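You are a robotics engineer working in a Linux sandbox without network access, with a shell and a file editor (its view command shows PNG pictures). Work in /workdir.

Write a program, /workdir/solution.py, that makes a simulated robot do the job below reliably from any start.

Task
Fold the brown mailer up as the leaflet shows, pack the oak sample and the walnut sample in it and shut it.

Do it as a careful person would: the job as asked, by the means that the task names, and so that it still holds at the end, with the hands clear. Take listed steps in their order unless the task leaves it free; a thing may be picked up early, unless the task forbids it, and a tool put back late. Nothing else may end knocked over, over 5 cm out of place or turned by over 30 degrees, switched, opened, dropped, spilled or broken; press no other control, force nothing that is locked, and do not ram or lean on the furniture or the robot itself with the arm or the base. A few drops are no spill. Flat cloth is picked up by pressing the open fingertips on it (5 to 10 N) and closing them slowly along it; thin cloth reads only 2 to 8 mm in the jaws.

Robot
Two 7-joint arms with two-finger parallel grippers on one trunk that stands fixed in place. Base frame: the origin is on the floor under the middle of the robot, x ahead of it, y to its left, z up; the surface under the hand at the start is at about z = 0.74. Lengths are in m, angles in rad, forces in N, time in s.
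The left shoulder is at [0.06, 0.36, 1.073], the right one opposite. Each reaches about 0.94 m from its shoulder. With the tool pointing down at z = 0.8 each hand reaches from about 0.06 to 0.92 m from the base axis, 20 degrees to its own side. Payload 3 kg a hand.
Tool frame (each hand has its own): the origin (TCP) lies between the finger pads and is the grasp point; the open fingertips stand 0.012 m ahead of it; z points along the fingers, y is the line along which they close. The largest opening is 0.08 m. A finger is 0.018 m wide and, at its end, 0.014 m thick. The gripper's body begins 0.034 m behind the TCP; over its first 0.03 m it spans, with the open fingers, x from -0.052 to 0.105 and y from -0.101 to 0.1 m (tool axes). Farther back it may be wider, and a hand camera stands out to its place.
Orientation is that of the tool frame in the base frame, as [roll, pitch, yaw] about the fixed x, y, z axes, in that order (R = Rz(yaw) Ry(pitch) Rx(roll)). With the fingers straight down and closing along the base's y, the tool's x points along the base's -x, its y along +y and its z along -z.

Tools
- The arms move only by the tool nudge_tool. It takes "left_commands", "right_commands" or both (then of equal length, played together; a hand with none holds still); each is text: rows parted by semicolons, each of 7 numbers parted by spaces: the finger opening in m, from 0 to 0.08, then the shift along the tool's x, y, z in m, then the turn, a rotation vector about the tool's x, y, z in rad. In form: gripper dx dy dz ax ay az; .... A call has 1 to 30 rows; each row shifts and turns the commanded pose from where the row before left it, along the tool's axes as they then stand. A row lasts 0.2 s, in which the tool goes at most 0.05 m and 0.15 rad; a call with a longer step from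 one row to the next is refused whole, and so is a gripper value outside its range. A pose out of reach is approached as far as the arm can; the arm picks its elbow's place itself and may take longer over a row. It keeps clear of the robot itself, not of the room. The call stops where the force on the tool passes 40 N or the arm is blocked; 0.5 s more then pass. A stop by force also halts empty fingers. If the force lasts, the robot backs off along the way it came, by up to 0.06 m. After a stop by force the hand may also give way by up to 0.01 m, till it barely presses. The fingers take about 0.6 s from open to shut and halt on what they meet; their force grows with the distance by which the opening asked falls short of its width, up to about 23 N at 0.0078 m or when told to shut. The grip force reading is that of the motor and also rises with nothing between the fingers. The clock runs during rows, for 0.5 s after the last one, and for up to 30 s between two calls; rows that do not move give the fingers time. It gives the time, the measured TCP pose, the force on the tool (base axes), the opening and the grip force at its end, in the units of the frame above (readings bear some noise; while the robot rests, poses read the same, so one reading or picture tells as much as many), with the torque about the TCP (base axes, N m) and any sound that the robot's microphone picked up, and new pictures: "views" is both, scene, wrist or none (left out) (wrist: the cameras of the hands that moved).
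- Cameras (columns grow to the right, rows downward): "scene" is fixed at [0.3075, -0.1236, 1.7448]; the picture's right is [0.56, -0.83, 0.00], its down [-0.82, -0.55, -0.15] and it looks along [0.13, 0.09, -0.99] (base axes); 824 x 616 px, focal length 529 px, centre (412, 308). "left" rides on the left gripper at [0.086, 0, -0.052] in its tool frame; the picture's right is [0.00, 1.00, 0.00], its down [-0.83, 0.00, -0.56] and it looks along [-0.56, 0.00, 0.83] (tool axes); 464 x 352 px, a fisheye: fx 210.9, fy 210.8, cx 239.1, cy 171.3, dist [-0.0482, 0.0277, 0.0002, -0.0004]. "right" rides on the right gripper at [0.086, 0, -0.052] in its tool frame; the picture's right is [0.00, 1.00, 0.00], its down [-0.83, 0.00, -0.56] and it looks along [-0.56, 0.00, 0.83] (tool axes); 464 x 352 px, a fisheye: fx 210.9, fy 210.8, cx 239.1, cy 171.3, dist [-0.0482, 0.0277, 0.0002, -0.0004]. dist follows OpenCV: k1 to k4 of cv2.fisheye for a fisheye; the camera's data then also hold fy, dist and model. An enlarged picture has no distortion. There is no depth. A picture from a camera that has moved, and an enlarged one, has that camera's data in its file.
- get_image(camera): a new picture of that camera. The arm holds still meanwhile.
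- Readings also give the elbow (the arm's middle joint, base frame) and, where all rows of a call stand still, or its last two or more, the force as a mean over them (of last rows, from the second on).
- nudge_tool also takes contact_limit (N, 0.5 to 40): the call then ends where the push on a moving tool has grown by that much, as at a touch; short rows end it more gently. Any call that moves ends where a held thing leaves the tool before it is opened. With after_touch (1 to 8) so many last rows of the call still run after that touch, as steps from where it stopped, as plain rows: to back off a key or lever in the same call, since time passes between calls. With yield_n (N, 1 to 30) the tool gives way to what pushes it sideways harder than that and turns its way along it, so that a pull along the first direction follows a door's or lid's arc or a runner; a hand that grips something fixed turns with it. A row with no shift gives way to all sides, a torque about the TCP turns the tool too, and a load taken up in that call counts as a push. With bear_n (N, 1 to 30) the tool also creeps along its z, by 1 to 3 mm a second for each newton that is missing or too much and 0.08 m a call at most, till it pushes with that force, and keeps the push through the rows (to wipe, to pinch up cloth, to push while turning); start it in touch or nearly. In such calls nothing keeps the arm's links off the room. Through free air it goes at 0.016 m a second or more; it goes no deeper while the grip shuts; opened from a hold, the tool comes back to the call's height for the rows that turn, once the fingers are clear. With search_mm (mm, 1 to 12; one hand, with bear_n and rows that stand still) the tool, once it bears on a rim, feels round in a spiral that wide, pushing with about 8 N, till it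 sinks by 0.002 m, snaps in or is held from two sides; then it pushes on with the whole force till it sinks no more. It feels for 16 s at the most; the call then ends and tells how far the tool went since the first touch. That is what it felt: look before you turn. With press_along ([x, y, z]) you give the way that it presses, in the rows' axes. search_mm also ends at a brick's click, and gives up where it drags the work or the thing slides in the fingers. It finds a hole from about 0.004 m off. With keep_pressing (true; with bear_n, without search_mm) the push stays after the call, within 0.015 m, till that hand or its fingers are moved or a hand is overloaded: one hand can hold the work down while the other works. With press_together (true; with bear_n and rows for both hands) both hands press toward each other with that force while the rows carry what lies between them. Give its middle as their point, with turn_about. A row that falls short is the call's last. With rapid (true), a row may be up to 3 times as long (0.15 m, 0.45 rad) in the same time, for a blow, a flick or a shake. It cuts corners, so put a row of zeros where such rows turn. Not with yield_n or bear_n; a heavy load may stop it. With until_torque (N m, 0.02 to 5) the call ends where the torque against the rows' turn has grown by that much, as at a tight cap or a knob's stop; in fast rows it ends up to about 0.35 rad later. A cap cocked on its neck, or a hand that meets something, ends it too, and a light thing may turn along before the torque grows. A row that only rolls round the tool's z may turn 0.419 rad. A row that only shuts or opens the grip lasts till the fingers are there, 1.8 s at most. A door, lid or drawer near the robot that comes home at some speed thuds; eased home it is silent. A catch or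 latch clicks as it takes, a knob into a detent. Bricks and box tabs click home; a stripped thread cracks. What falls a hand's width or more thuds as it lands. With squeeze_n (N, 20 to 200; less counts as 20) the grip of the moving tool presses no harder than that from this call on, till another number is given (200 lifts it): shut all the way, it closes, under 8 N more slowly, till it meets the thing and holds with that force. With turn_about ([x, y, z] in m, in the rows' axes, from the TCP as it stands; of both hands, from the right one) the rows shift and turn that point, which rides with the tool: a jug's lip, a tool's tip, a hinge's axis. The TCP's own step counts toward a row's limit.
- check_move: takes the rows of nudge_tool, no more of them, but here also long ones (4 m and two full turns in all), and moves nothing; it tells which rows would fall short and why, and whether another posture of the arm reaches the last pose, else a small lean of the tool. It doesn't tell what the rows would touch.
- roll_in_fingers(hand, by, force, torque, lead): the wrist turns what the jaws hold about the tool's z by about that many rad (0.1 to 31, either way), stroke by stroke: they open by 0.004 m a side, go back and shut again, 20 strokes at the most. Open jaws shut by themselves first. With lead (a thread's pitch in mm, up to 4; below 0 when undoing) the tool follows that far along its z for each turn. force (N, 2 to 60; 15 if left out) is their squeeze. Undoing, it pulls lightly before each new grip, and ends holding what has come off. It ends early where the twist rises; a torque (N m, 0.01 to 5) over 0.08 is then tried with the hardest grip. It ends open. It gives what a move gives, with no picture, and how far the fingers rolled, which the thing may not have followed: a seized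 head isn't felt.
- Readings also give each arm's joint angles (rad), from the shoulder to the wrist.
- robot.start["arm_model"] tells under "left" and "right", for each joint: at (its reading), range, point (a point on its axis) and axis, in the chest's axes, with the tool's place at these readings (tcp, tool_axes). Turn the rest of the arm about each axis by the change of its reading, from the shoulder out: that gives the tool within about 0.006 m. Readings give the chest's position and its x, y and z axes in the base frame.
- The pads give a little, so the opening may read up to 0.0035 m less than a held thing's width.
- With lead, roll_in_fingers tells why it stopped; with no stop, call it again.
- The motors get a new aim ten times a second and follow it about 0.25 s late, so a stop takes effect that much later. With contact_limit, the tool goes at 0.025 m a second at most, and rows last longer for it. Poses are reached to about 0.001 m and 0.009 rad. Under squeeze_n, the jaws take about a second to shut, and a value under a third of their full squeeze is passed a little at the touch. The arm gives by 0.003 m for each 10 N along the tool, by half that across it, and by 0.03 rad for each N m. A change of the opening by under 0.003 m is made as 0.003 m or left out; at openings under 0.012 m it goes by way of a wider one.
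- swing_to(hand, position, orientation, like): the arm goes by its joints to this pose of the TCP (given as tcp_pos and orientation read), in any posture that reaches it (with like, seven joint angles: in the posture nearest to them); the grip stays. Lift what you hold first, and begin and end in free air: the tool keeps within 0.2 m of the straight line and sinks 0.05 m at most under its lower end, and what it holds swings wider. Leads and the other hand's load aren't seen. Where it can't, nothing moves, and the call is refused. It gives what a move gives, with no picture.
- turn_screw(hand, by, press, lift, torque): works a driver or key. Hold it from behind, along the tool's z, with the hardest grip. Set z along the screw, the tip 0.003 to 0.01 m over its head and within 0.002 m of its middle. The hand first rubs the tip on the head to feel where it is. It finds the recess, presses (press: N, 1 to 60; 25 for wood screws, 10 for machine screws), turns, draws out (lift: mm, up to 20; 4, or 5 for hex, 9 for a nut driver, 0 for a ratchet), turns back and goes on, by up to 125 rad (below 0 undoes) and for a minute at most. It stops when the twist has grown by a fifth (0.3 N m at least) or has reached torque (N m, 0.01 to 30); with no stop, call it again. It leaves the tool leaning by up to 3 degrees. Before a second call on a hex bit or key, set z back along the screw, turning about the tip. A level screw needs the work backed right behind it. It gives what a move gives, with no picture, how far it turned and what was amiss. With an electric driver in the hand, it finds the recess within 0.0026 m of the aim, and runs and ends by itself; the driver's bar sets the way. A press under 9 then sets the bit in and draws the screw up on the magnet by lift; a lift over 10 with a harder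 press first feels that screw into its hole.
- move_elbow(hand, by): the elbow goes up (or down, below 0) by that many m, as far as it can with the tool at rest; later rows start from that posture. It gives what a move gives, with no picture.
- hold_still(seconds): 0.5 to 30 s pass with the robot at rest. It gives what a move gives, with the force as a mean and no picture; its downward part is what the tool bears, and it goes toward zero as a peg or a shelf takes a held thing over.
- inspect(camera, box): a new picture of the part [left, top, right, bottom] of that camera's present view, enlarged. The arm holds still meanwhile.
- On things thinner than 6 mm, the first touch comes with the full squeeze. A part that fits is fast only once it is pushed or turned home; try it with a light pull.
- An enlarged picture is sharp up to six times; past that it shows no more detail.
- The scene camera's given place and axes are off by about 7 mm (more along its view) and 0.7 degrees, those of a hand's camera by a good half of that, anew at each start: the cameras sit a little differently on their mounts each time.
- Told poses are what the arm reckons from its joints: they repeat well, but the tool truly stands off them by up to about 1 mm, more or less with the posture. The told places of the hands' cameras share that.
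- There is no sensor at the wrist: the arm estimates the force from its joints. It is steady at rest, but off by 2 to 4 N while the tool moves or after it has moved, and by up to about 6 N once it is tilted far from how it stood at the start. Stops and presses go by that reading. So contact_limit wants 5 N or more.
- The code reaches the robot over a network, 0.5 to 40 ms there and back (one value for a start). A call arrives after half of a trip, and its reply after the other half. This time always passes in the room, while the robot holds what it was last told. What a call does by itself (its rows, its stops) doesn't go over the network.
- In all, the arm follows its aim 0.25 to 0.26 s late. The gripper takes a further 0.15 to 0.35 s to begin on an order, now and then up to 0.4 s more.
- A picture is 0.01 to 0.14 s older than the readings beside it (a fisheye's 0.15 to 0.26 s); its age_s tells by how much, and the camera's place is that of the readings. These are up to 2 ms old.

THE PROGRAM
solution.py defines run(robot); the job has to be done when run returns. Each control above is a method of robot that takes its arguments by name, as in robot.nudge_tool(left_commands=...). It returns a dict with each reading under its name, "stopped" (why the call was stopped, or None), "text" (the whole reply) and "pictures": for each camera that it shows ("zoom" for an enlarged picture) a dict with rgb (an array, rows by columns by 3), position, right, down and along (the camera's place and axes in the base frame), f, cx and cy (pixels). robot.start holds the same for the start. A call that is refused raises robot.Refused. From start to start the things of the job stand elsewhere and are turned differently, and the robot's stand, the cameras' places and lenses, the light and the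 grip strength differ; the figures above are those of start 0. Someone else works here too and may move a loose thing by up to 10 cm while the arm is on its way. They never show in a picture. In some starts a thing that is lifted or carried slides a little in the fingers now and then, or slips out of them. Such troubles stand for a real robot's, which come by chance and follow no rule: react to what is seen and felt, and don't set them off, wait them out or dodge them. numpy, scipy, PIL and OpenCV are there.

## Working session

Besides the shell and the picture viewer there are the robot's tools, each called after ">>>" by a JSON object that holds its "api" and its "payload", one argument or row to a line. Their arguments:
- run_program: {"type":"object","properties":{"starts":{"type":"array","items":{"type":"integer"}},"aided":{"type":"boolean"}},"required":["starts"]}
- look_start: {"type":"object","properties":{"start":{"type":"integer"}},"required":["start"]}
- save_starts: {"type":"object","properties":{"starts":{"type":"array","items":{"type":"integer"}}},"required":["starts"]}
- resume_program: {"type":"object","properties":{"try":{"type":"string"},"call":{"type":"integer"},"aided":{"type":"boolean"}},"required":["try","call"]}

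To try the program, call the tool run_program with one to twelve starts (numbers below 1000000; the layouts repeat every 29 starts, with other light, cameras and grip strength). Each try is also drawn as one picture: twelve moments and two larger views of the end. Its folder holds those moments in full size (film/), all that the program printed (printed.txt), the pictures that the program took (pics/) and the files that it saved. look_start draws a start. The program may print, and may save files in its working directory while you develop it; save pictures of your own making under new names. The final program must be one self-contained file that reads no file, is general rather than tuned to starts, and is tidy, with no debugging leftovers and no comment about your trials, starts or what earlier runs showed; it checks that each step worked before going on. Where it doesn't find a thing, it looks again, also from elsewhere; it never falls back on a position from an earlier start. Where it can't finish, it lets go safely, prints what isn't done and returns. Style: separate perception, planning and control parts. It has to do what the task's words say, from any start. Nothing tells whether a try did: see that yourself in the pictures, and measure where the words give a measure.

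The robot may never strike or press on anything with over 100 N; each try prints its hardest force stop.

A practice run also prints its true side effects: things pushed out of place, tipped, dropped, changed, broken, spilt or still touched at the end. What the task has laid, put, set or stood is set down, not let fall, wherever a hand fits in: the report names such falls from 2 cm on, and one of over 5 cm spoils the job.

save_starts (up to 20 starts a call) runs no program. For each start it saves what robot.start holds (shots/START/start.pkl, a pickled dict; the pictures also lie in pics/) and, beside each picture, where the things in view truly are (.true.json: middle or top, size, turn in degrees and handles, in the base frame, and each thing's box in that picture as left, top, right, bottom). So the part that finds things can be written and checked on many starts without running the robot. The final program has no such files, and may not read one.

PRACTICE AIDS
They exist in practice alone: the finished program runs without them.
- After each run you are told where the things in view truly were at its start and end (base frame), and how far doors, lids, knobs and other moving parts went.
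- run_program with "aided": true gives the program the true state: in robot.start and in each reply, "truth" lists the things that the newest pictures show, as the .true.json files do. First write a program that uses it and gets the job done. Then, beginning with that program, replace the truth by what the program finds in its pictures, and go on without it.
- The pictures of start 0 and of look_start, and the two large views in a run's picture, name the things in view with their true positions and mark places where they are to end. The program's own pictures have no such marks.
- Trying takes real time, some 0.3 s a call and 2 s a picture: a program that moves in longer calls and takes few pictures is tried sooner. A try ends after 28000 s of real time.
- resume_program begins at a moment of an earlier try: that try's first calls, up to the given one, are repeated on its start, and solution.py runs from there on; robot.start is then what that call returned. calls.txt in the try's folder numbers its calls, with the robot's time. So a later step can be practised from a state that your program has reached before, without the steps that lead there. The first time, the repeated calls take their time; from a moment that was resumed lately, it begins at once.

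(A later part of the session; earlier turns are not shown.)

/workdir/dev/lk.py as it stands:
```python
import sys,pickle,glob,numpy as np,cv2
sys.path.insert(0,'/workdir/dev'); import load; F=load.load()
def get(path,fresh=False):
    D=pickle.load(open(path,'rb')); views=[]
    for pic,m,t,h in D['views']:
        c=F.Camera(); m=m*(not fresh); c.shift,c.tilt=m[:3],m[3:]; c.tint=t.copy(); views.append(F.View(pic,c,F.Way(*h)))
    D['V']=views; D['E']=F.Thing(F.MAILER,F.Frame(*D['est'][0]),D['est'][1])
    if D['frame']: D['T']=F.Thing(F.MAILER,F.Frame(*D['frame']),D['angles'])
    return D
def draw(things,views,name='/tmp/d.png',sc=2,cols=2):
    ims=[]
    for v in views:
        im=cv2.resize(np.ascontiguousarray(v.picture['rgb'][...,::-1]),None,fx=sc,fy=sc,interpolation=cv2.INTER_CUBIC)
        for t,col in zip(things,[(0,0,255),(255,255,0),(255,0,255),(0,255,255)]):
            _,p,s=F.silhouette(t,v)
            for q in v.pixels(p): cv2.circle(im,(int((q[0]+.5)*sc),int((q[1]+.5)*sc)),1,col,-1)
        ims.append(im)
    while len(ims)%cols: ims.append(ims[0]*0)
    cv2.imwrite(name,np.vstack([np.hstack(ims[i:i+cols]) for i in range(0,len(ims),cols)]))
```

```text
truly, at the start (base frame, m): brown mailer middle [0.431, 0.191, 0.741], turned -89.0 degrees; oak sample middle [0.421, -0.183, 0.748], turned -78.0 degrees; brown mailer inside top [0.435, 0.191, 0.743], turned -89.0 degrees; walnut sample middle [0.555, -0.085, 0.748], turned 36.0 degrees; brown mailer left wall top middle [0.428, 0.349, 0.741], turned to 0.0 degrees (shut 90.0, open 0.0); brown mailer left outer wall middle [0.429, 0.315, 0.741], turned to -0.0 degrees (shut 90.0, open 0.0); brown mailer left back ear middle [0.514, 0.307, 0.741], turned to 0.0 degrees (shut 90.0, open 0.0);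 brown mailer left inner wall middle [0.427, 0.382, 0.741], turned to 0.0 degrees (shut 90.0, open 0.0); brown mailer left front ear middle [0.343, 0.304, 0.741], turned to -0.0 degrees (shut 90.0, open 0.0); brown mailer left lid wing middle [0.602, 0.298, 0.741], turned to 0.0 degrees (shut 90.0, open 0.0); brown mailer back wall middle [0.518, 0.192, 0.741], turned to -0.0 degrees (shut 90.0, open 0.0); brown mailer front wall middle [0.344, 0.189, 0.741], turned to 0.0 degrees (shut 90.0, open 0.0); brown mailer lid middle [0.603, 0.194, 0.741], turned to -0.0 degrees (shut 90.0, open 0.0); mailer leaflet middle [0.847, 0.095, 0.873], turned -91.0 degrees; end bracket middle [0.525, -0.288, 0.757], turned 5.0 degrees; brown mailer right lid wing middle [0.606, 0.089, 0.741], turned to 0.0 degrees (shut 90.0, open 0.0)
truly, at the end (base frame, m): brown mailer right wall top middle [0.523, 0.011, 0.803], turned to 88.7 degrees (shut 90.0, open 0.0); brown mailer right lid wing middle [0.524, 0.019, 0.778], turned to 89.0 degrees (shut 90.0, open 0.0); brown mailer right outer wall middle [0.523, 0.008, 0.772], turned to 89.5 degrees (shut 90.0, open 0.0); brown mailer right inner wall middle [0.523, 0.015, 0.773], turned to 90.7 degrees (shut 90.0, open 0.0); brown mailer left wall top middle [0.532, 0.191, 0.803], turned to 88.9 degrees (shut 90.0, open 0.0); brown mailer lid middle [0.527, 0.101, 0.8], turned to 91.2 degrees (shut 90.0, open 0.0); mailer leaflet middle [0.847, 0.095, 0.873], turned -91.0 degrees; brown mailer left lid wing middle [0.532, 0.183, 0.778], turned to 89.3 degrees (shut 90.0, open 0.0); brown mailer left outer wall middle [0.532, 0.195, 0.772], turned to 89.5 degrees (shut 90.0, open 0.0); brown mailer front wall middle [0.47, 0.104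, 0.772], turned to 89.2 degrees (shut 90.0, open 0.0); brown mailer left inner wall middle [0.531, 0.187, 0.773], turned to 90.4 degrees (shut 90.0, open 0.0); brown mailer back wall middle [0.583, 0.098, 0.772], turned to 91.2 degrees (shut 90.0, open 0.0); end bracket middle [0.525, -0.288, 0.757], turned 5.0 degrees; knurled screw middle [0.718, 0.593, 0.764], turned 90.0 degrees; chain link middle [0.413, -0.375, 0.757], turned 0.0 degrees
truly, parts that move: brown mailer left wall top turns from 90 (shut) to 0 (open) degrees: 0 at the start, -0.4 to 99.3 on the way, 88.9 at the end; brown mailer left outer wall turns from 90 (shut) to 0 (open) degrees: -0 at the start, -0 to 90.4 on the way, 89.5 at the end; brown mailer left back ear turns from 90 (shut) to 0 (open) degrees: 0 at the start, -17.7 to 141.7 on the way, 89.5 at the end; brown mailer left inner wall turns from 90 (shut) to 0 (open) degrees: 0 at the start, 0 to 107.3 on the way, 90.4 at the end; brown mailer left front ear turns from 90 (shut) to 0 (open) degrees: -0 at the start, -12.8 to 144.9 on the way, 89.5 at the end; brown mailer left lid wing turns from 90 (shut) to 0 (open) degrees: 0 at the start, 0 to 150.8 on the way, 89.3 at the end; brown mailer back wall turns from 90 (shut) to 0 (open) degrees: -0 at the start, -0 to 144.1 on the way, 91.2 at the end; brown mailer front wall turns from 90 (shut) to 0 (open) degrees: 0 at the start, 0 to 141 on the way, 89.2 at the end
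The samples are packed and the mailer is shut.

start 1765: the program ran to its end; ended at 1042 s after 649 calls; force stops 0; side effects: none; picture: runs/131_start1765/film.png
truly, at the start (base frame, m): brown mailer middle [0.343, 0.092, 0.741], turned -98.0 degrees; oak sample middle [0.347, -0.199, 0.748], turned -169.0 degrees; brown mailer inside top [0.347, 0.092, 0.743], turned -98.0 degrees; walnut sample middle [0.481, -0.196, 0.748], turned 137.0 degrees; mailer leaflet middle [0.793, 0.124, 0.873], turned -87.0 degrees; end bracket middle [0.475, -0.388, 0.757], turned 5.0 degrees; brown mailer left lid wing middle [0.529, 0.171, 0.741], turned to 0.0 degrees (shut 90.0, open 0.0); brown mailer tuck flap middle [0.595, 0.056, 0.741], turned to -0.0 degrees (shut 90.0, open 0.0); brown mailer lid middle [0.514, 0.068, 0.741], turned to -0.0 degrees (shut 90.0, open 0.0); brown mailer left back ear middle [0.444, 0.194, 0.741], turned to 0.0 degrees (shut 90.0, open 0.0); brown mailer back wall middle [0.429, 0.08, 0.741], turned to -0.0 degrees (shut 90.0, open 0.0); chain link middle [0.363, -0.475, 0.757], turned 0.0 degrees; knurled screw middle [0.668, 0.493, 0.764], turned 90.0 degrees; brown mailer right lid wing middle [0.5, -0.036, 0.741], turned to 0.0 degrees (shut 90.0, open 0.0); brown mailer left wall top middle [0.365, 0.249, 0.741], turned to 0.0 degrees (shut 90.0, open 0.0); brown mailer left outer wall middle [0.361, 0.215, 0.741], turned to -0.0 degrees (shut 90.0, open 0.0)
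truly, at the end (base frame, m): brown mailer right wall top middle [0.493, -0.021, 0.803], turned to 89.4 degrees (shut 90.0, open 0.0); brown mailer right lid wing middle [0.493, -0.013, 0.778], turned to 89.9 degrees (shut 90.0, open 0.0); brown mailer right outer wall middle [0.494, -0.024, 0.772], turned to 89.5 degrees (shut 90.0, open 0.0); brown mailer right inner wall middle [0.493, -0.017, 0.773], turned to 89.9 degrees (shut 90.0, open 0.0); brown mailer left wall top middle [0.473, 0.158, 0.803], turned to 88.7 degrees (shut 90.0, open 0.0); brown mailer lid middle [0.483, 0.069, 0.8], turned to 91.3 degrees (shut 90.0, open 0.0); mailer leaflet middle [0.793, 0.124, 0.873], turned -87.0 degrees; brown mailer left lid wing middle [0.474, 0.15, 0.778], turned to 89.1 degrees (shut 90.0, open 0.0); brown mailer left outer wall middle [0.472, 0.161, 0.772], turned to 89.5 degrees (shut 90.0, open 0.0); brown mailer left inner wall middle [0.473, 0.154, 0.773], turned to 90.6 degrees (shut 90.0, open 0.0); brown mailer front wall middle [0.426, 0.062, 0.772], turned to 89.3 degrees (shut 90.0, open 0.0); brown mailer tuck flap middle [0.429, 0.062, 0.771], turned to 88.2 degrees (shut 90.0, open 0.0); knurled screw middle [0.668, 0.493, 0.764], turned 90.0 degrees; brown mailer back wall middle [0.539, 0.075, 0.772], turned to 91.1 degrees (shut 90.0, open 0.0); screw stand middle [0.668, 0.523, 0.753], turned -90.0 degrees; red sanding drum middle [0.493, 0.493, 0.75], turned 90.0 degrees
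truly, parts that move: brown mailer left lid wing turns from 90 (shut) to 0 (open) degrees: 0 at the start, -0.3 to 150.1 on the way, 89.1 at the end; brown mailer tuck flap turns from 90 (shut) to 0 (open) degrees: -0 at the start, -21.3 to 118.5 on the way, 88.2 at the end; brown mailer lid turns from 90 (shut) to 0 (open) degrees: -0 at the start, -0 to 91.3 on the way, 91.3 at the end; brown mailer left back ear turns from 90 (shut) to 0 (open) degrees: 0 at the start, -17.3 to 142.6 on the way, 89.5 at the end; brown mailer back wall turns from 90 (shut) to 0 (open) degrees: -0 at the start, -0 to 143.9 on the way, 91.1 at the end; brown mailer right lid wing turns from 90 (shut) to 0 (open) degrees: 0 at the start, -0.3 to 151.4 on the way, 89.9 at the end; brown mailer left wall top turns from 90 (shut) to 0 (open) degrees: 0 at the start, -0.3 to 98.2 on the way, 88.7 at the end; brown mailer left outer wall turns from 90 (shut) to 0 (open) degrees: -0 at the start, -0 to 90.3 on the way, 89.5 at the end
Could not pack the first sample: stopped in row 7 (right hand): the held thing left the tool; the commanded pose is now the measured one
Could not pack the first sample: stopped in row 5 (right hand): the held thing left the tool; the commanded pose is now the measured one
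Could not pack the first sample: stopped in row 8 (right hand): the held thing left the tool; the commanded pose is now the measured one
The samples are packed and the mailer is shut.

start 1746: the program ran to its end; ended at 731 s after 406 calls; force stops 0; side effects: none; picture: runs/131_start1746/film.png
truly, at the start (base frame, m): brown mailer middle [0.532, 0.086, 0.741], turned -64.0 degrees; oak sample middle [0.425, -0.201, 0.748], turned -39.0 degrees; brown mailer inside top [0.536, 0.088, 0.743], turned -64.0 degrees; walnut sample middle [0.717, -0.251, 0.748], turned 143.0 degrees; end bracket middle [0.575, -0.388, 0.757], turned 5.0 degrees; brown mailer back wall middle [0.611, 0.124, 0.741], turned to -0.0 degrees (shut 90.0, open 0.0); chain link middle [0.463, -0.475, 0.757], turned 0.0 degrees; brown mailer lid middle [0.688, 0.161, 0.741], turned to -0.0 degrees (shut 90.0, open 0.0); brown mailer left back ear middle [0.56, 0.227, 0.741], turned to 0.0 degrees (shut 90.0, open 0.0); brown mailer left lid wing middle [0.643, 0.255, 0.741], turned to 0.0 degrees (shut 90.0, open 0.0); brown mailer right back ear middle [0.659, 0.019, 0.741], turned to 0.0 degrees (shut 90.0, open 0.0); brown mailer left outer wall middle [0.479, 0.198, 0.741], turned to -0.0 degrees (shut 90.0, open 0.0); brown mailer right lid wing middle [0.734, 0.067, 0.741], turned to 0.0 degrees (shut 90.0, open 0.0); brown mailer tuck flap middle [0.762, 0.196, 0.741], turned to -0.0 degrees (shut 90.0, open 0.0); brown mailer left wall top middle [0.464, 0.228, 0.741], turned to 0.0 degrees (shut 90.0, open 0.0); brown mailer right outer wall middle [0.586, -0.026, 0.741], turned to -0.0 degrees (shut 90.0, open 0.0)
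truly, at the end (base frame, m): brown mailer right wall top middle [0.515, -0.03, 0.803], turned to 89.4 degrees (shut 90.0, open 0.0); brown mailer right lid wing middle [0.516, -0.022, 0.778], turned to 90.6 degrees (shut 90.0, open 0.0); brown mailer right outer wall middle [0.514, -0.033, 0.772], turned to 89.5 degrees (shut 90.0, open 0.0); brown mailer right inner wall middle [0.515, -0.026, 0.773], turned to 89.9 degrees (shut 90.0, open 0.0); brown mailer left wall top middle [0.525, 0.15, 0.803], turned to 89.7 degrees (shut 90.0, open 0.0); brown mailer lid middle [0.52, 0.06, 0.8], turned to 91.3 degrees (shut 90.0, open 0.0); brown mailer left lid wing middle [0.525, 0.142, 0.778], turned to 89.8 degrees (shut 90.0, open 0.0); brown mailer left outer wall middle [0.525, 0.153, 0.772], turned to 89.5 degrees (shut 90.0, open 0.0); brown mailer front wall middle [0.463, 0.063, 0.772], turned to 89.3 degrees (shut 90.0, open 0.0); brown mailer left inner wall middle [0.525, 0.146, 0.773], turned to 89.7 degrees (shut 90.0, open 0.0); brown mailer back wall middle [0.576, 0.057, 0.772], turned to 91.1 degrees (shut 90.0, open 0.0); knurled screw middle [0.768, 0.493, 0.764], turned 90.0 degrees; mailer leaflet middle [0.903, -0.006, 0.873], turned -96.0 degrees; red sanding drum middle [0.593, 0.493, 0.75], turned 90.0 degrees; end bracket middle [0.575, -0.388, 0.757], turned 5.0 degrees; screw stand middle [0.768, 0.523, 0.753], turned -90.0 degrees
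truly, parts that move: brown mailer back wall turns from 90 (shut) to 0 (open) degrees: -0 at the start, -0 to 142.7 on the way, 91.1 at the end; brown mailer lid turns from 90 (shut) to 0 (open) degrees: -0 at the start, -0 to 91.3 on the way, 91.3 at the end; brown mailer left back ear turns from 90 (shut) to 0 (open) degrees: 0 at the start, -13.8 to 142.1 on the way, 89.5 at the end; brown mailer left lid wing turns from 90 (shut) to 0 (open) degrees: 0 at the start, 0 to 151.8 on the way, 89.8 at the end; brown mailer right back ear turns from 90 (shut) to 0 (open) degrees: 0 at the start, -13.8 to 141.5 on the way, 89.5 at the end; brown mailer left outer wall turns from 90 (shut) to 0 (open) degrees: -0 at the start, -0 to 90.4 on the way, 89.5 at the end; brown mailer right lid wing turns from 90 (shut) to 0 (open) degrees: 0 at the start, 0 to 153.1 on the way, 90.6 at the end; brown mailer tuck flap turns from 90 (shut) to 0 (open) degrees: -0 at the start, -18.7 to 120.4 on the way, 88.2 at the end
The samples are packed and the mailer is shut.

start 1749: the program ran to its end; ended at 736 s after 402 calls; force stops 1, the hardest at 40 N; side effects: none; picture: runs/131_start1749/film.png
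truly, at the start (base frame, m): brown mailer middle [0.515, 0.089, 0.741], turned -135.0 degrees; oak sample middle [0.399, -0.235, 0.748], turned 75.0 degrees; brown mailer inside top [0.518, 0.086, 0.743], turned -135.0 degrees; walnut sample middle [0.525, -0.225, 0.748], turned -5.0 degrees; brown mailer left front ear middle [0.537, 0.231, 0.741], turned to -0.0 degrees (shut 90.0, open 0.0); brown mailer left outer wall middle [0.604, 0.176, 0.741], turned to -0.0 degrees (shut 90.0, open 0.0); brown mailer left wall top middle [0.628, 0.2, 0.741], turned to 0.0 degrees (shut 90.0, open 0.0); brown mailer left inner wall middle [0.651, 0.223, 0.741], turned to 0.0 degrees (shut 90.0, open 0.0); brown mailer front wall middle [0.454, 0.151, 0.741], turned to 0.0 degrees (shut 90.0, open 0.0); end bracket middle [0.525, -0.388, 0.757], turned 5.0 degrees; brown mailer left back ear middle [0.657, 0.109, 0.741], turned to 0.0 degrees (shut 90.0, open 0.0); chain link middle [0.413, -0.475, 0.757], turned 0.0 degrees; brown mailer back wall middle [0.576, 0.027, 0.741], turned to -0.0 degrees (shut 90.0, open 0.0); brown mailer right lid wing middle [0.562, -0.107, 0.741], turned to 0.0 degrees (shut 90.0, open 0.0); brown mailer right back ear middle [0.493, -0.053, 0.741], turned to 0.0 degrees (shut 90.0, open 0.0); brown mailer right front ear middle [0.373, 0.07, 0.741], turned to -0.0 degrees (shut 90.0, open 0.0)
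truly, at the end (base frame, m): brown mailer middle [0.524, 0.081, 0.741], turned -88.0 degrees; brown mailer right wall top middle [0.527, -0.01, 0.803], turned to 89.8 degrees (shut 90.0, open 0.0); brown mailer right lid wing middle [0.527, -0.002, 0.778], turned to 89.6 degrees (shut 90.0, open 0.0); brown mailer right outer wall middle [0.527, -0.013, 0.772], turned to 89.5 degrees (shut 90.0, open 0.0); brown mailer right inner wall middle [0.527, -0.006, 0.773], turned to 89.6 degrees (shut 90.0, open 0.0); brown mailer left wall top middle [0.521, 0.171, 0.803], turned to 88.5 degrees (shut 90.0, open 0.0); brown mailer lid middle [0.524, 0.081, 0.8], turned to 90.9 degrees (shut 90.0, open 0.0); brown mailer left lid wing middle [0.522, 0.163, 0.778], turned to 89.0 degrees (shut 90.0, open 0.0); brown mailer left outer wall middle [0.521, 0.174, 0.772], turned to 89.5 degrees (shut 90.0, open 0.0); brown mailer left inner wall middle [0.522, 0.167, 0.773], turned to 90.8 degrees (shut 90.0, open 0.0); brown mailer front wall middle [0.467, 0.079, 0.772], turned to 89.2 degrees (shut 90.0, open 0.0); brown mailer tuck flap middle [0.47, 0.079, 0.771], turned to 88.7 degrees (shut 90.0, open 0.0); knurled screw middle [0.718, 0.493, 0.764], turned 90.0 degrees; brown mailer back wall middle [0.58, 0.082, 0.772], turned to 91.2 degrees (shut 90.0, open 0.0); mailer leaflet middle [0.87, 0.068, 0.873], turned -91.0 degrees; screw stand middle [0.718, 0.523, 0.753], turned -90.0 degrees
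truly, parts that move: brown mailer left front ear turns from 90 (shut) to 0 (open) degrees: -0 at the start, -11.7 to 144.1 on the way, 89.5 at the end; brown mailer left outer wall turns from 90 (shut) to 0 (open) degrees: -0 at the start, -0 to 90.4 on the way, 89.5 at the end; brown mailer left wall top turns from 90 (shut) to 0 (open) degrees: 0 at the start, -0.3 to 98.1 on the way, 88.5 at the end; brown mailer left inner wall turns from 90 (shut) to 0 (open) degrees: 0 at the start, 0 to 107.9 on the way, 90.8 at the end; brown mailer front wall turns from 90 (shut) to 0 (open) degrees: 0 at the start, 0 to 140.5 on the way, 89.2 at the end; brown mailer left back ear turns from 90 (shut) to 0 (open) degrees: 0 at the start, -17.1 to 142 on the way, 89.5 at the end; brown mailer back wall turns from 90 (shut) to 0 (open) degrees: -0 at the start, -0 to 143.8 on the way, 91.2 at the end; brown mailer right lid wing turns from 90 (shut) to 0 (open) degrees: 0 at the start, 0 to 151.2 on the way, 89.6 at the end
The samples are packed and the mailer is shut.
```

```bash
cd /workdir; cat dev/proof.py; python3 dev/proof.py '131_*'; for s in 1752 1763 1759 1749; do echo == $s; grep -n -i "stop" runs/131_start$s/calls.txt | cut -c1-260 | head; done
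```

```text
"""for each try: the box seen from above before the lid is shut, and at the end"""
import sys,glob,json,cv2,numpy as np
tiles=[]
def crop(f,target,half=125,size=210):
    j=json.load(open(f[:-4]+'.json')); im=cv2.imread(f); R=np.array([j['right'],j['down'],j['along']]); p=np.array(j['position'])
    w=target-p; dist=np.linalg.norm(w); w/=dist; r=np.cross(w,[0,0,1.]); r/=np.linalg.norm(r); dn=np.cross(w,r)
    g=np.linspace(-half,half,size)/1e3/dist; X,Y=np.meshgrid(g,g); P=(w+X[...,None]*r+Y[...,None]*dn)@R.T
    uv=cv2.fisheye.projectPoints(P.reshape(1,-1,3),np.zeros(3),np.zeros(3),np.array([[j['f'],0,j['cx']],[0,j['fy'],j['cy']],[0,0,1.]]),np.array(j['dist']))[0].reshape(size,size,2).astype('f4')
    return cv2.remap(im,uv[...,0],uv[...,1],cv2.INTER_CUBIC)
for d in sorted(glob.glob('/workdir/runs/'+sys.argv[1])):
    fs=sorted(f for f in glob.glob(d+'/pics/*.png') if 'scene' not in f); pairs=[fs[i:i+2] for i in range(len(fs)-14,len(fs),2)]
    c=np.mean([json.load(open(f[:-4]+'.json'))['position'] for f in pairs[-3]],0); t=np.array([.52,c[1],.77])
    row=np.hstack([crop(pairs[-3][0],t),crop(pairs[-3][1],t),crop(pairs[-1][1],t)])
    cv2.putText(row,d.split('start')[1],(4,16),0,.55,(0,255,255),2); tiles.append(row)
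while len(tiles)%2: tiles.append(tiles[0]*0)
cv2.imwrite('/workdir/dev/proof.png',np.vstack([np.hstack(tiles[i:i+2]) for i in range(0,len(tiles),2)]))
== 1752
== 1763
== 1759
== 1749
```

View /workdir/dev/proof.png

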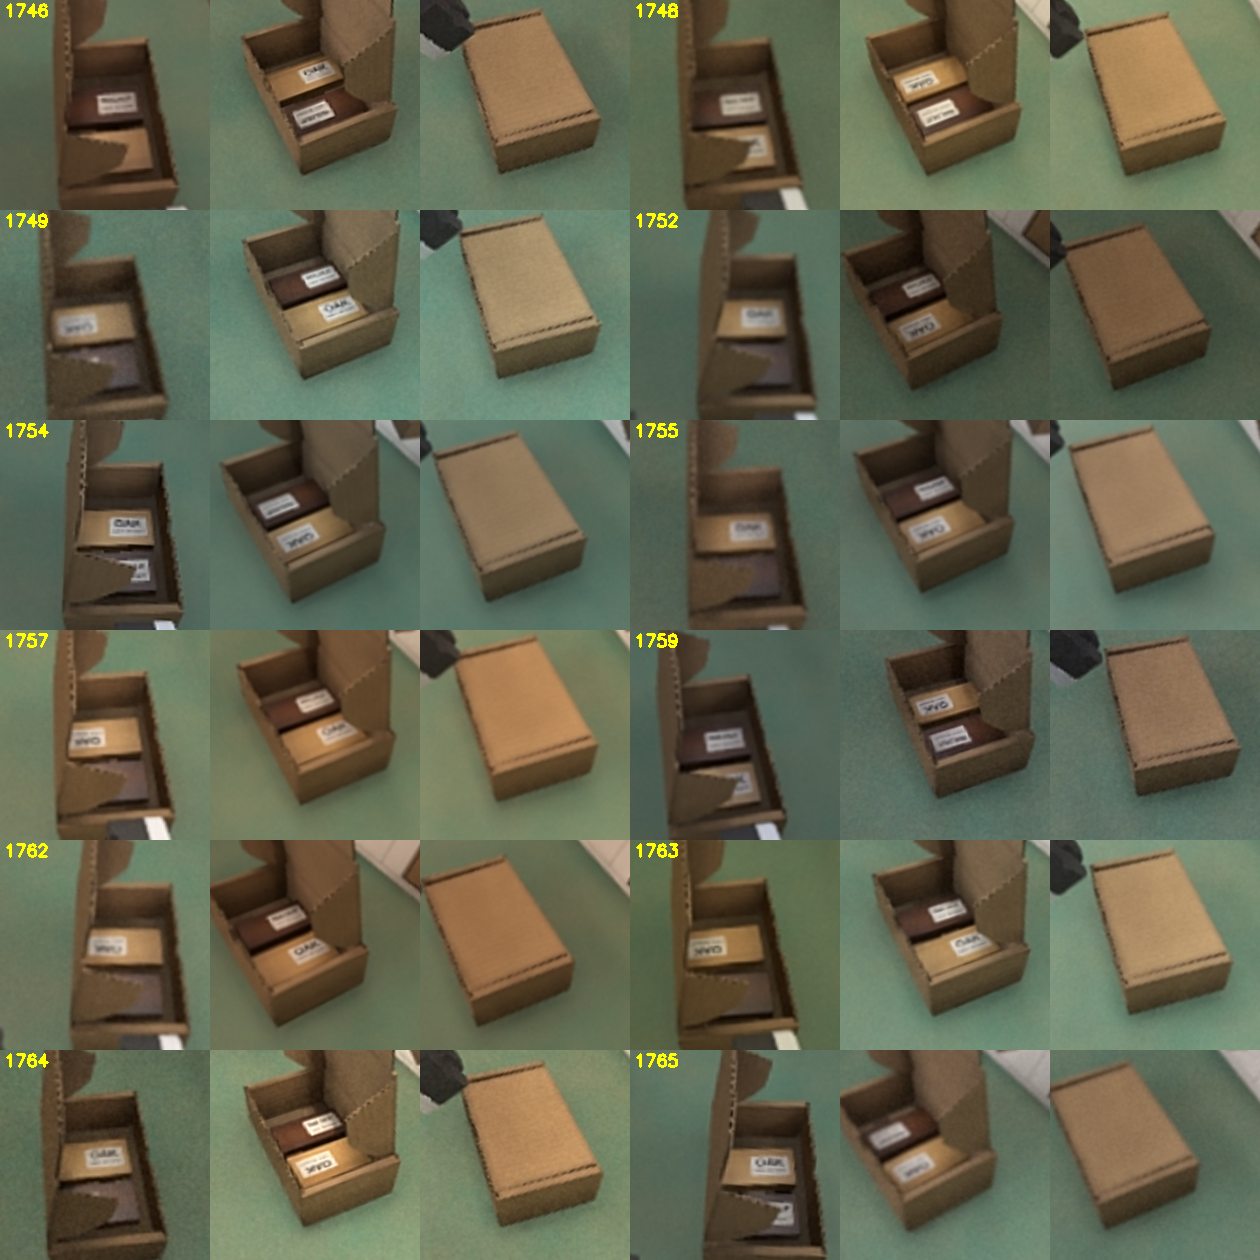

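```bash
cd /workdir; cat dev/replay.py; for s in 1752 1763; do echo == $s; ls runs/131_start$s; sed -n 60,130p runs/131_start$s/calls.txt | cut -c1-150; done | head -170
```

```text
"""views out of an unaided run's pictures"""
import sys,glob,json,re; sys.path.insert(0,'/workdir/dev')
from lk import *
np.set_printoptions(precision=1,suppress=True,linewidth=200)
class Run:
    def __init__(s,d):
        s.C=[l.split() for l in open('/workdir/runs/%s/calls.txt'%d) if l[0].isdigit()]; s.names=''.join(c[3][0] for c in s.C)
        P=[p for p in sorted(glob.glob('/workdir/runs/%s/pics/*.png'%d)) if '/000_' not in p]
        s.B=dict(zip([int(c[0]) for c in s.C if c[3]=='get_image'],P)); s.cams={h:F.Camera() for h in F.HANDS}
        k=s.names.index('nhggnhggnhgg'); s.cal=k; first=min(s.B); s.view(first),s.view(first+1)
        V=[s.view(k+i) for i in (3,4,7,8,11,12)]; F.learn_shift(V[::2]); F.learn_shift(V[1::2])
        s.sc=F.Scene(None); s.sc.set_height(740.3); s.sc.find_mailer([s.view(first),s.view(first+1)],[]); s.sc.follow_mailer(V,True)
    def view(s,n,gap=80):
        p=s.B[n]; J=json.load(open(p[:-3]+'json')); J=J.get('camera',J) if 'along' not in J else J; J['rgb']=cv2.imread(p)[...,::-1]
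        a,d,r=(np.array(J[k]) for k in ('along','down','right')); c,sn=np.cos(np.radians(34)),np.sin(np.radians(34))
        A=np.c_[-sn*a-c*d,r,c*a-sn*d]; tip=np.array(J['position'])*1e3-A@F.CAMERA_PLACE
        return F.View(J,s.cams['left' if 'left' in p else 'right'],F.Way(tip,A,gap))
== 1752
calls.txt
film
film.png
pics
printed.txt
solution.py
60 73.0 s nudge_tool
61 74.5 s nudge_tool
62 75.4 s nudge_tool
63 77.5 s nudge_tool
64 81.0 s swing_to
65 82.0 s hold_still
66 82.0 s get_image
67 82.0 s get_image
68 84.2 s swing_to
69 86.2 s swing_to
70 87.2 s hold_still
71 87.2 s get_image
72 87.2 s get_image
73 92.7 s swing_to
74 95.3 s swing_to
75 97.0 s nudge_tool
76 98.0 s hold_still
77 98.0 s get_image
78 98.0 s get_image
79 99.8 s nudge_tool
80 106.4 s nudge_tool
81 108.5 s nudge_tool
82 109.4 s nudge_tool
83 110.6 s nudge_tool
84 116.0 s nudge_tool
85 119.9 s swing_to
86 125.4 s swing_to
87 126.4 s hold_still
88 126.4 s get_image
89 126.5 s get_image
90 131.4 s swing_to
91 133.5 s swing_to
92 135.4 s nudge_tool
93 136.4 s hold_still
94 136.4 s get_image
95 136.4 s get_image
96 138.3 s nudge_tool
97 144.8 s nudge_tool
98 149.4 s nudge_tool
99 153.5 s nudge_tool
100 154.8 s nudge_tool
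101 156.1 s nudge_tool
102 158.2 s nudge_tool
103 162.4 s swing_to
104 164.4 s swing_to
105 165.4 s hold_still
106 165.4 s get_image
107 165.5 s get_image
108 170.6 s swing_to
109 172.8 s swing_to
110 174.5 s nudge_tool
111 175.5 s hold_still
112 175.5 s get_image
113 175.5 s get_image
114 177.3 s nudge_tool
115 181.4 s nudge_tool
116 182.3 s nudge_tool
117 183.3 s nudge_tool
118 186.1 s nudge_tool
119 188.5 s swing_to
120 191.7 s swing_to
121 192.7 s hold_still
122 192.7 s get_image
123 192.8 s get_image
124 195.4 s swing_to
125 196.5 s swing_to
126 198.8 s nudge_tool
127 199.8 s hold_still
128 199.8 s get_image
129 199.8 s get_image
130 202.3 s nudge_tool
== 1763
calls.txt
film
film.png
pics
printed.txt
solution.py
60 72.6 s nudge_tool
61 74.3 s nudge_tool
62 76.1 s nudge_tool
63 78.2 s nudge_tool
64 80.8 s swing_to
65 81.8 s hold_still
66 81.8 s get_image
67 81.9 s get_image
68 85.7 s swing_to
69 88.0 s nudge_tool
70 89.0 s hold_still
71 89.0 s get_image
72 90.3 s nudge_tool
73 91.3 s hold_still
74 91.4 s get_image
75 92.3 s nudge_tool
76 93.3 s hold_still
77 93.3 s get_image
78 94.1 s nudge_tool
79 95.4 s nudge_tool
80 97.1 s nudge_tool
81 99.5 s nudge_tool
82 101.0 s nudge_tool
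83 102.7 s nudge_tool
84 103.8 s nudge_tool
85 106.1 s nudge_tool
86 108.9 s swing_to
87 109.9 s hold_still
88 110.0 s get_image
89 110.0 s get_image
90 115.0 s swing_to
91 117.0 s swing_to
92 118.9 s nudge_tool
93 120.0 s hold_still
94 120.0 s get_image
95 120.0 s get_image
96 121.8 s nudge_tool
97 128.4 s nudge_tool
98 135.2 s nudge_tool
99 137.7 s nudge_tool
100 139.1 s nudge_tool
101 140.4 s nudge_tool
102 142.8 s nudge_tool
103 147.1 s swing_to
104 149.5 s swing_to
105 150.5 s hold_still
106 150.5 s get_image
107 150.6 s get_image
108 154.8 s swing_to
109 156.7 s swing_to
110 158.4 s nudge_tool
111 159.4 s hold_still
112 159.5 s get_image
113 159.5 s get_image
114 161.4 s nudge_tool
115 163.5 s nudge_tool
116 164.4 s nudge_tool
117 165.3 s nudge_tool
118 167.5 s nudge_tool
119 169.9 s swing_to
120 172.5 s swing_to
121 173.6 s hold_still
122 173.6 s get_image
123 173.6 s get_image
124 176.4 s swing_to
125 177.5 s swing_to
126 180.0 s nudge_tool
127 181.0 s hold_still
128 181.0 s get_image
129 181.1 s get_image
130 183.5 s nudge_tool
```

```bash
cd /workdir; cat src/p4_places.py
```

```text
# ======================================================================================
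# Planning: where on the bench to work
# ======================================================================================

class Bench:
    """Maps of how far each cell lies inside the bench's edges, and how far from any fixed obstacle."""

    def __init__(self, views, things):
        z = things[0].frame.origin[2]
        bare = cv2.morphologyEx(np.uint8(bare_bench(views, z)), cv2.MORPH_OPEN, np.ones((3, 3), np.uint8)) > 0
        free = np.any([bare, *(footprint(thing, 20) for thing in things)], 0)
        _, blobs, sizes, _ = cv2.connectedComponentsWithStats(np.uint8(~free))
        labels = cv2.connectedComponents(np.uint8(free | (sizes[blobs, cv2.CC_STAT_AREA] < 15)))[1]
        free = labels == labels[map_cells(things[0].frame.origin)]
        top = self.hull(free & bare)
        toward_robot = top.copy()
        toward_robot[0, abs(MAP_Y) < 150] = True
        self.inside = self.depth(top)
        self.room = self.depth(free | ((self.inside < 15) & ((self.inside > -45) | self.hull(toward_robot))))

    @staticmethod
    def hull(mask):
        filled = np.zeros(mask.shape, np.uint8)
        return cv2.fillConvexPoly(filled, cv2.convexHull(cv2.findNonZero(np.uint8(mask))), 1) > 0

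    @staticmethod
    def depth(mask):
        inner, outer = (cv2.distanceTransform(np.uint8(m), cv2.DIST_L2, 5) for m in (mask, ~mask))
        return (inner - outer) * CELL


def placed_at(points, places):
    """Where the mailer-frame points lie, for each of the places (x, y, yaw)."""
    places = np.asarray(places, float)[..., None, :]
    u, v = np.asarray(points, float)[:, :2].T
    c, s = cos(places[..., 2]), sin(places[..., 2])
    return np.stack([places[..., 0] + c * u - s * v, places[..., 1] + s * u + c * v], -1)


def both_sides(*points):
    return np.array([(side * u, v) for u, v in points for side in (-1, 1)], float)


class Site(NamedTuple):
    """What a part of the work needs of its place, as points in the mailer's frame."""
    best: tuple             # the x, y and yaw that suit the arms, and how far each may stray
    slack: tuple
    borne: np.ndarray       # these must be over the bench
    low: np.ndarray         # these must be clear of the samples
    wide: np.ndarray        # and these too of all else
    far: list               # the left arm and the right must reach these


BLANK = Thing(MAILER, Frame(np.zeros(3), 0)).rim()[::4, :2]
BLANK_MIDDLE = vec(0, 50, 0)
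BOX_OUTLINE = both_sides((97, -60), (97, 0), (97, 60), (32, -60), (32, 60))
FLAT_SITE = Site(best=(420, 100, -88), slack=(70, 50, 9),
                 borne=both_sides((185, 0), (185, 60), (85, -80), (60, 300)),
                 low=np.r_[BLANK, both_sides((45, 315), (75, -165))],
                 wide=np.r_[both_sides((0, 350), (45, 350)), [(290, -25), (290, 25)]],
                 far=[(0, 305), (70, 135)])
BOX_SITE = Site(best=(520, 60, -90), slack=(35, 55, 8),
                borne=both_sides((185, -55), (185, 55)),
                low=np.r_[BLANK[abs(BLANK[:, 1]) < 60],
                          both_sides((262, 0), (200, 110), (200, -110), (180, 180), (90, 180))],
                wide=np.r_[both_sides((290, -30), (290, 30), (345, -25), (345, 25)), [(-150, 205), (-70, 205)]],
                far=[(-70, 140), (40, 90)])


def shortfall(field, points, places, margin):
    return np.maximum(margin - field[map_cells(placed_at(points, places))].min(-1), 0)


def room_round(thing):
    return Bench.depth(~footprint(thing))


def choose_place(bench, samples, site):
    """The x, y and yaw that best suit the arms, the bench and the samples."""
    places = lattice(range(330, 640, 10), range(-80, 260, 10), range(-104, -55, 4)).reshape(-1, 3)
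    cost = (((places - site.best) / site.slack) ** 2).sum(1)
    cost += (shortfall(bench.inside, site.borne, places, 5) / 3) ** 2
    cost += (shortfall(bench.room, np.r_[site.low, site.wide], places, 15) / 3) ** 2
    reach = np.linalg.norm(placed_at(site.far, places) - SHOULDERS, axis=-1)
    cost += (np.maximum(reach - EASY_REACH, 0) ** 2).sum(1) / 9
    for sample in samples:
        cost += .7 * (shortfall(room_round(sample), site.low, places, 20) > 0)
    return places[cost.argmin()]


OPEN_BOX = np.array([(97, -60, 60, 65), (133, 35, 65, 168), (82, 20, 62, 232)])     # parts: right, front, back, top


def choose_packing_place(bench, samples, hand_outline, start):
    """The nearest place for the open box at which the hand can take a sample and draw it out to the right."""
    places = place_of(start) + lattice(range(-100, 101, 10), range(-100, 101, 10), [0]).reshape(-1, 3)
    shifts = (places - place_of(start)) @ start.axes
    u, v, z = np.moveaxis(start.local(hand_outline) - shifts[:, None], -1, 0)[..., None]
    right, front, back, top = OPEN_BOX.T
    overlap = np.where(z < top, np.min([right - u, v - front, back - v], 0), -np.inf).max((1, 2))
    cost = np.linalg.norm(shifts, axis=1) + 10 * np.maximum(overlap + 18, 0)
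    cost += 30 * np.maximum(stretch(placed_at([(-30, -25)], places))[:, 0] - EASY_REACH - 10, 0)
    cost += 10 * (shortfall(bench.inside, BOX_OUTLINE, places, 5) + shortfall(bench.room, BOX_OUTLINE, places, 40))
    for sample in samples:
        cost += 10 * shortfall(room_round(sample), BOX_OUTLINE, places, 10)
    return places[cost.argmin()]


def place_of(frame):
    return vec(*frame.origin[:2], frame.yaw)


def frame_at(place, z):
    return Frame(vec(*place[:2], z), place[2])


def slide(corners, step):
    """Places along a route through the corners, on which the blank's middle goes in straight lines."""
    def middle(yaw):
        return vec(*(rotation(Z, yaw) @ BLANK_MIDDLE)[:2], 0)

    spots, route = [corner + middle(corner[2]) for corner in corners], [corners[0]]
    for a, b in zip(spots, spots[1:]):
        count = int((np.linalg.norm((b - a)[:2]) + 3 * abs(b - a)[2]) / step) + 2
        route += [spot - middle(spot[2]) for spot in np.linspace(a, b, count)[1:]]
    return np.array(route)


CAGES = [np.array([(side * u, v), (-side * 141.6, -57.6)])[::order]     # opposite inner corners, left hand's first
         for u, v in ((141.6, 57.6), (82.4, 220)) for side in (-1, 1) for order in (-1, 1)]
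HAND_ROOM = 135                             # what a gripper's body needs round such a corner


def can_cage(bench, corners, route, room):
    """At which places of the route the arms reach these corners, clear of each other and with so much room."""
    rays = placed_at(corners, route) - SHOULDERS
    reach = np.linalg.norm(rays, axis=-1)
    arms = SHOULDERS[:, None] + rays[:, :, None] * np.linspace(.3, 1, 8)[:, None]
    apart = np.linalg.norm(arms[:, 0, :, None] - arms[:, 1, None], axis=-1).min((1, 2))
    roomy = shortfall(bench.room, corners, route, room) == 0
    return roomy & (apart > 175) & (reach.min(1) > 280) & (reach.max(1) < 775)


def choose_route(bench, samples, start, goal):
    """A route for the flat blank: straight, or with the turn made at a better spot."""
    turn = wrap(goal[2] - start[2])
    options = []
    for yaw in [start[2] + turn] + [start[2] + turn - 360 * np.sign(turn)] * int(abs(turn) > 135):
        end = vec(*goal[:2], yaw)
        options.append([start, end])
        for spot in lattice(range(340, 640, 20), range(0, 300, 30)).reshape(-1, 2):
            ends = [vec(*spot - (rotation(Z, a) @ BLANK_MIDDLE)[:2], a) for a in (start[2], yaw)]
            options.append([start, *ends, end])
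    rooms = [room_round(sample) for sample in samples]

    def gaps(route, room):
        caged = np.array([can_cage(bench, cage, route, room) for cage in CAGES])
        return (~(caged[:, 1:] & caged[:, :-1]).any(0)).sum()

    def cost(corners):
        route = slide(corners, 20)
        lack = shortfall(bench.room, BLANK, route, 15) + shortfall(bench.inside, [BLANK_MIDDLE], route, 120)
        return (len(route) + (lack ** 2).sum() + 300 * gaps(route, 0) + 6 * gaps(route, HAND_ROOM)
                + sum(25 * shortfall(room, BLANK, route, 15).any() for room in rooms))

    return slide(min(options, key=cost), 8)


def choose_stroke(bench, route):
    """The cage that goes farthest along the route, the side for each hand's camera, and that part of the route.

    A cage with room all round for the grippers' bodies is preferred.
    """
    for room in (HAND_ROOM, HAND_ROOM - 15, HAND_ROOM - 40, 0):
        counts = [np.argmin([*can_cage(bench, cage, route, room), False]) for cage in CAGES]
        if max(counts) >= min(len(route), 8):
            break
    corners, route = CAGES[np.argmax(counts)], route[:max(counts)]
    if len(route) < 2:
        raise Trouble("the blank lies out of reach")
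    midway = route[len(route) // 2]
    rays = placed_at(corners, midway) - SHOULDERS
    cameras = np.degrees(np.arctan2(rays[:, 1], rays[:, 0])) + (135, 225) - midway[2]
    return corners, np.rint(cameras / 90) * 90, route


def swept(points, places):
    mask = np.zeros((len(MAP_X), len(MAP_Y)), bool)
    mask[map_cells(placed_at(points, places))] = True
    return mask


def narrowest(room, start, ends):
    """The least room on the straight way to each cell of the map."""
    return room[map_cells(start + np.linspace(0, 1, 8)[1:, None, None, None] * (ends - start))].min(0)


def nearest_spot(start, lacks, cost=0):
    """The nearest cell of the map at which the lacks are small."""
    points = map_points(start[2])
    cost = cost + np.linalg.norm(points - start, axis=-1) + (np.maximum(lacks, 0) ** 2).sum(0)
    return points[np.unravel_index(cost.argmin(), cost.shape)]


def choose_parking(bench, sample, others, work_area):
    """The nearest spot at the right that is clear of the work, with a free way to it."""
    start, points = sample.frame.origin, map_points(sample.frame.origin[2])
    lacks = [85 - Bench.depth(~work_area), 80 - bench.room, 60 - bench.inside, points[..., 1],
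             stretch(points) - EASY_REACH + 15, NEAR_REACH + 20 - stretch(points), 340 - points[..., 0],
             55 - narrowest(bench.room, start, points), *(85 - room_round(other) for other in others)]
    return nearest_spot(start, lacks, 3 * np.maximum(125 - bench.room, 0))


def choose_drag(bench, sample, others):
    """The shift along the bench that brings a far sample within easy reach, past all other things."""
    start, points = sample.frame.origin, map_points(sample.frame.origin[2])
    room = np.min([bench.room, bench.inside + 30, *map(room_round, others)], 0)
    return nearest_spot(start, [2 * (stretch(points) - EASY_REACH), 70 - narrowest(room, start, points)]) - start


# ======================================================================================
# Planning: the arms' postures
# ======================================================================================

class Arm:
    """The kinematics of one arm."""

    def __init__(self, start, hand):
        model, chest = start["arm_model"][hand], np.array(start["chest axes"])
        self.side = -1 if hand == "left" else 1
        self.zero, self.limits = np.array(model["at"]), np.array(model["range"])
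        self.pivots = (np.array(model["point"]) @ chest + start["chest position"]) * 1000
        self.axes = unit(np.array(model["axis"]) @ chest)
        self.tool = Rotation.from_matrix((np.array(model["tool_axes"]) @ chest).T).as_matrix()
        self.tip = (np.array(model["tcp"]) @ chest + start["chest position"]) * 1000 + TIP * self.tool[:, 2]

    def forward(self, joints):
        """The fingertips' place, the tool's axes, and the joints' pivots and axes."""
        turn, shift, pivots, axes = np.eye(3), np.zeros(3), [], []
        for pivot, axis, angle in zip(self.pivots, self.axes, np.degrees(joints - self.zero)):
            pivots.append(turn @ pivot + shift)
            axes.append(turn @ axis)
            turn = turn @ rotation(axis, angle)
            shift = pivots[-1] - turn @ pivot
        return turn @ self.tip + shift, turn @ self.tool, np.array(pivots), np.array(axes)

    def track(self, way, joints, like=None):
        """The joints that reach the pose by the least motion, or nearest to like, and the error left."""
        for count in range(60):
            tip, tool, pivots, axes = self.forward(joints)
            error = np.r_[way.tip - tip, 300 * tool @ turn_between(tool, way.axes)]
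            jacobian = np.r_[np.cross(axes, tip - pivots).T, 300 * axes.T]
            inverse = jacobian.T @ np.linalg.inv(jacobian @ jacobian.T + 10 * np.eye(6))
            step = inverse @ error
            if like is not None and count < 50:
                step += (np.eye(7) - inverse @ jacobian) @ (vec(.3, .1, .3, .1, .5, .1, 0) * (like - joints))
            elif abs(error).max() < .05:
                break
            joints = np.clip(joints + step * .3 / max(abs(step).max(), .3), *self.limits.T)
        return joints, np.linalg.norm(error)

    def posture(self, way, elbow):
        """The joints for a pose, with the elbow swung outward by about so many rad."""
        wrist = way.tip - 212 * way.axes[:, 2] - self.pivots[0]
        azimuth = self.side * np.arctan2(wrist[1], wrist[0])
        roll, middle = azimuth - self.side * np.arctan2(-way.axes[1, 0], -way.axes[0, 0]), self.limits[6].mean()
        like = vec(azimuth - elbow, .3, elbow, 2.2, 0, .7, middle + wrap(roll - middle, 2 * np.pi))
        return self.track(way, like, like)[0]

    def outline(self, way, elbow):
        """Points round the hand, the wrist and the forearm's end, at the height of their undersides."""
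        _, _, pivots, axes = self.forward(self.posture(way, elbow))
        ring = np.array([58 * heading(azimuth) - 50 * Z for azimuth in range(0, 360, 30)])
        hubs = pivots[4] + np.array([90 * axes[5], *np.outer((0, 60, 120), unit(pivots[3] - pivots[4]))])
        body = np.array([(x, side * y, -46) for side in (-1, 1)
                         for x, y in ((-52, 25), (-21, 101), (21, 101), (60, 50), (105, 22))])
        return np.vstack([way.tip + body @ way.axes.T, *(hub + ring for hub in hubs)])

    def prepare(self, entry, ways, elbow):
        """The joints at the entry pose from which the ways can be followed, well off the joints' ends."""
        def rated(change):
            first = joints = self.posture(ways[0], elbow + change)
            merit = .12
            for way in ways:
                joints, error = self.track(way, joints)
                merit = min(merit, abs(joints[:, None] - self.limits).min() - (error > 1) * error / 50)
            return merit - .05 * abs(change), first

        merit, joints = rated(0)
        if merit < .12:
            joints = max((rated(change) for change in (0, -.2, .2, -.4, .4, -.6)), key=lambda found: found[0])[1]
        for share in np.linspace(0, 1, 8)[1:]:
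            joints = self.track(entry._replace(tip=ways[0].tip + share * (entry.tip - ways[0].tip)), joints)[0]
        return joints
```

```bash
cd /workdir; cmp solution.py dev/final_131.py && cat > solution.py <<'EOF'
import cv2
def run(robot):
    print(robot.start['text'][:1500])
    for c in ('scene','left','right'): robot.get_image(camera=c)
EOF
```

```text
(no output)
```

>>> {"api": "resume_program", "payload": {
  "try": "131_start1752",
  "call": 98
}}

```text
start 1752: the program ran to its end; ended at 149 s after 3 calls; force stops 1, the hardest at 40 N; side effects: none; picture: runs/132_start1752/film.png
truly, at the start (base frame, m): brown mailer middle [0.504, 0.187, 0.741], turned 122.0 degrees; oak sample middle [0.373, -0.138, 0.748], turned -80.0 degrees; brown mailer inside top [0.5, 0.185, 0.743], turned 122.0 degrees; walnut sample middle [0.61, -0.195, 0.748], turned 18.0 degrees; brown mailer front wall middle [0.577, 0.234, 0.741], turned to 0.0 degrees (shut 90.0, open 0.0); brown mailer right outer wall middle [0.438, 0.292, 0.741], turned to -0.0 degrees (shut 90.0, open 0.0); brown mailer back wall middle [0.43, 0.141, 0.741], turned to -0.0 degrees (shut 90.0, open 0.0); brown mailer right front ear middle [0.515, 0.33, 0.741], turned to -0.0 degrees (shut 90.0, open 0.0); brown mailer right wall top middle [0.42, 0.321, 0.741], turned to 0.0 degrees (shut 90.0, open 0.0); brown mailer right back ear middle [0.37, 0.239, 0.741], turned to 0.0 degrees (shut 90.0, open 0.0); brown mailer right inner wall middle [0.402, 0.349, 0.741], turned to 0.0 degrees (shut 90.0, open 0.0); brown mailer left outer wall middle [0.57, 0.082, 0.741], turned to -0.0 degrees (shut 90.0, open 0.0); brown mailer left front ear middle [0.638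, 0.136, 0.741], turned to -0.0 degrees (shut 90.0, open 0.0); brown mailer left back ear middle [0.493, 0.045, 0.741], turned to 0.0 degrees (shut 90.0, open 0.0); end bracket middle [0.475, -0.338, 0.757], turned 5.0 degrees; brown mailer lid middle [0.358, 0.096, 0.741], turned to -0.0 degrees (shut 90.0, open 0.0)
truly, at the end (base frame, m): brown mailer middle [0.37, 0.136, 0.742], turned -147.0 degrees; oak sample middle [0.637, -0.306, 0.748], turned -80.0 degrees; brown mailer inside top [0.372, 0.133, 0.743], turned -147.0 degrees; walnut sample middle [0.61, -0.195, 0.748], turned 18.0 degrees; brown mailer left front ear middle [0.42, 0.27, 0.742], turned to 0.0 degrees (shut 90.0, open 0.0); brown mailer right lid wing middle [0.375, -0.066, 0.742], turned to 0.0 degrees (shut 90.0, open 0.0); brown mailer left wall top middle [0.503, 0.221, 0.742], turned to 0.0 degrees (shut 90.0, open 0.0); brown mailer left inner wall middle [0.531, 0.239, 0.742], turned to -0.0 degrees (shut 90.0, open 0.0); brown mailer left outer wall middle [0.474, 0.203, 0.742], turned to -0.0 degrees (shut 90.0, open 0.0); brown mailer tuck flap middle [0.507, -0.078, 0.742], turned to 0.0 degrees (shut 90.0, open 0.0); brown mailer lid middle [0.463, -0.009, 0.742], turned to -0.0 degrees (shut 90.0, open 0.0); brown mailer right back ear middle [0.319, 0.002, 0.742], turned to 0.0 degrees (shut 90.0, open 0.0); brown mailer front wall middle [0.323, 0.209, 0.742], turned to -0.0 degrees (shut 90.0, open 0.0); brown mailer left back ear middle [0.513, 0.126, 0.742], turned to 0.5 degrees (shut 90.0, open 0.0); brown mailer back wall middle [0.417, 0.063, 0.742], turned to -0.0 degrees (shut 90.0, open 0.0); brown mailer left lid wing middle [0.551, 0.047, 0.742], turned to 0.1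 degrees (shut 90.0, open 0.0)
truly, parts that move: brown mailer front wall turns from 90 (shut) to 0 (open) degrees: 0 at the start, 0 to 0 on the way, -0 at the end; brown mailer right outer wall turns from 90 (shut) to 0 (open) degrees: -0 at the start, -0 to -0 on the way, -0 at the end; brown mailer back wall turns from 90 (shut) to 0 (open) degrees: -0 at the start, -0 to -0 on the way, -0 at the end; brown mailer right front ear turns from 90 (shut) to 0 (open) degrees: -0 at the start, -0 to 0.4 on the way, 0.4 at the end; brown mailer right wall top turns from 90 (shut) to 0 (open) degrees: 0 at the start, 0 to 0 on the way, 0 at the end; brown mailer right back ear turns from 90 (shut) to 0 (open) degrees: 0 at the start, 0 to 0 on the way, 0 at the end; brown mailer right inner wall turns from 90 (shut) to 0 (open) degrees: 0 at the start, 0 to 0 on the way, 0 at the end; brown mailer left outer wall turns from 90 (shut) to 0 (open) degrees: -0 at the start, -0 to -0 on the way, -0 at the end
time: 149.4
left_tcp_pos: [0.4638, 0.2817, 0.753]
left_orientation: [3.138, 0.004, 2.141]
left_force: [0.5, 0.9, -1.0]
left_ft_torque: [-0.3, 0.02, 0.03]
left_gripper_width: 0.0
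left_finger_force: 30.7
left_joint angles: [0.473, 0.414, -0.171, 2.609, 0.52, 0.136, -1.199]
left_elbow: [0.2459, 0.2809, 1.3299]
right_tcp_pos: [0.4087, -0.1117, 0.753]
right_orientation: [-3.142, -0.002, -1.002]
right_force: [-0.9, 0.4, -0.6]
right_ft_torque: [0.02, -0.29, 0.09]
right_gripper_width: 0.004
right_finger_force: 0.0
right_joint angles: [0.253, 0.445, 0.248, 2.548, -0.593, 0.192, -1.079]
right_elbow: [0.2571, -0.2881, 1.3241]
left joints allow a turn about the tool's z of: [3.665, -3.84]
right joints allow a turn about the tool's z of: [4.363, -2.967]
chest position: [-0.0001, 0.0001, 1.073]
chest axes: [[1.0, 0.0001, 0.0001], [-0.0001, 1.0, -0.0001], [-0.0001, 0.0001, 1.0]]
stops so far: 1, the hardest at 40 N
stopped in row 21 (right hand): the force on the tool passed its limit at 40 N (the readings are from after the stop); the commanded pose is now the measured one
```

```bash
cd /workdir; cp dev/final_131.py solution.py; ls runs/132_start1752/pics; python3 - <<'EOF'
import cv2,glob,numpy as np
fs=sorted(glob.glob('/workdir/runs/132_start1752/pics/*.png'))
ims=[cv2.imread(f) for f in fs[-3:]]
print(fs[-3:])
s=[i for i in ims if i.shape[1]>500][0]; w=[i for i in ims if i.shape[1]<500]
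out=np.zeros((704,824+464,3),np.uint8); out[:616,:824]=s; out[:352,824:]=w[0]; out[352:,824:]=w[1]
cv2.imwrite('/workdir/dev/m.png',out)
EOF
```

```text
120_scene.json
120_scene.png
121_left.json
121_left.png
122_right.json
122_right.png
['/workdir/runs/132_start1752/pics/120_scene.png', '/workdir/runs/132_start1752/pics/121_left.png', '/workdir/runs/132_start1752/pics/122_right.png']
```

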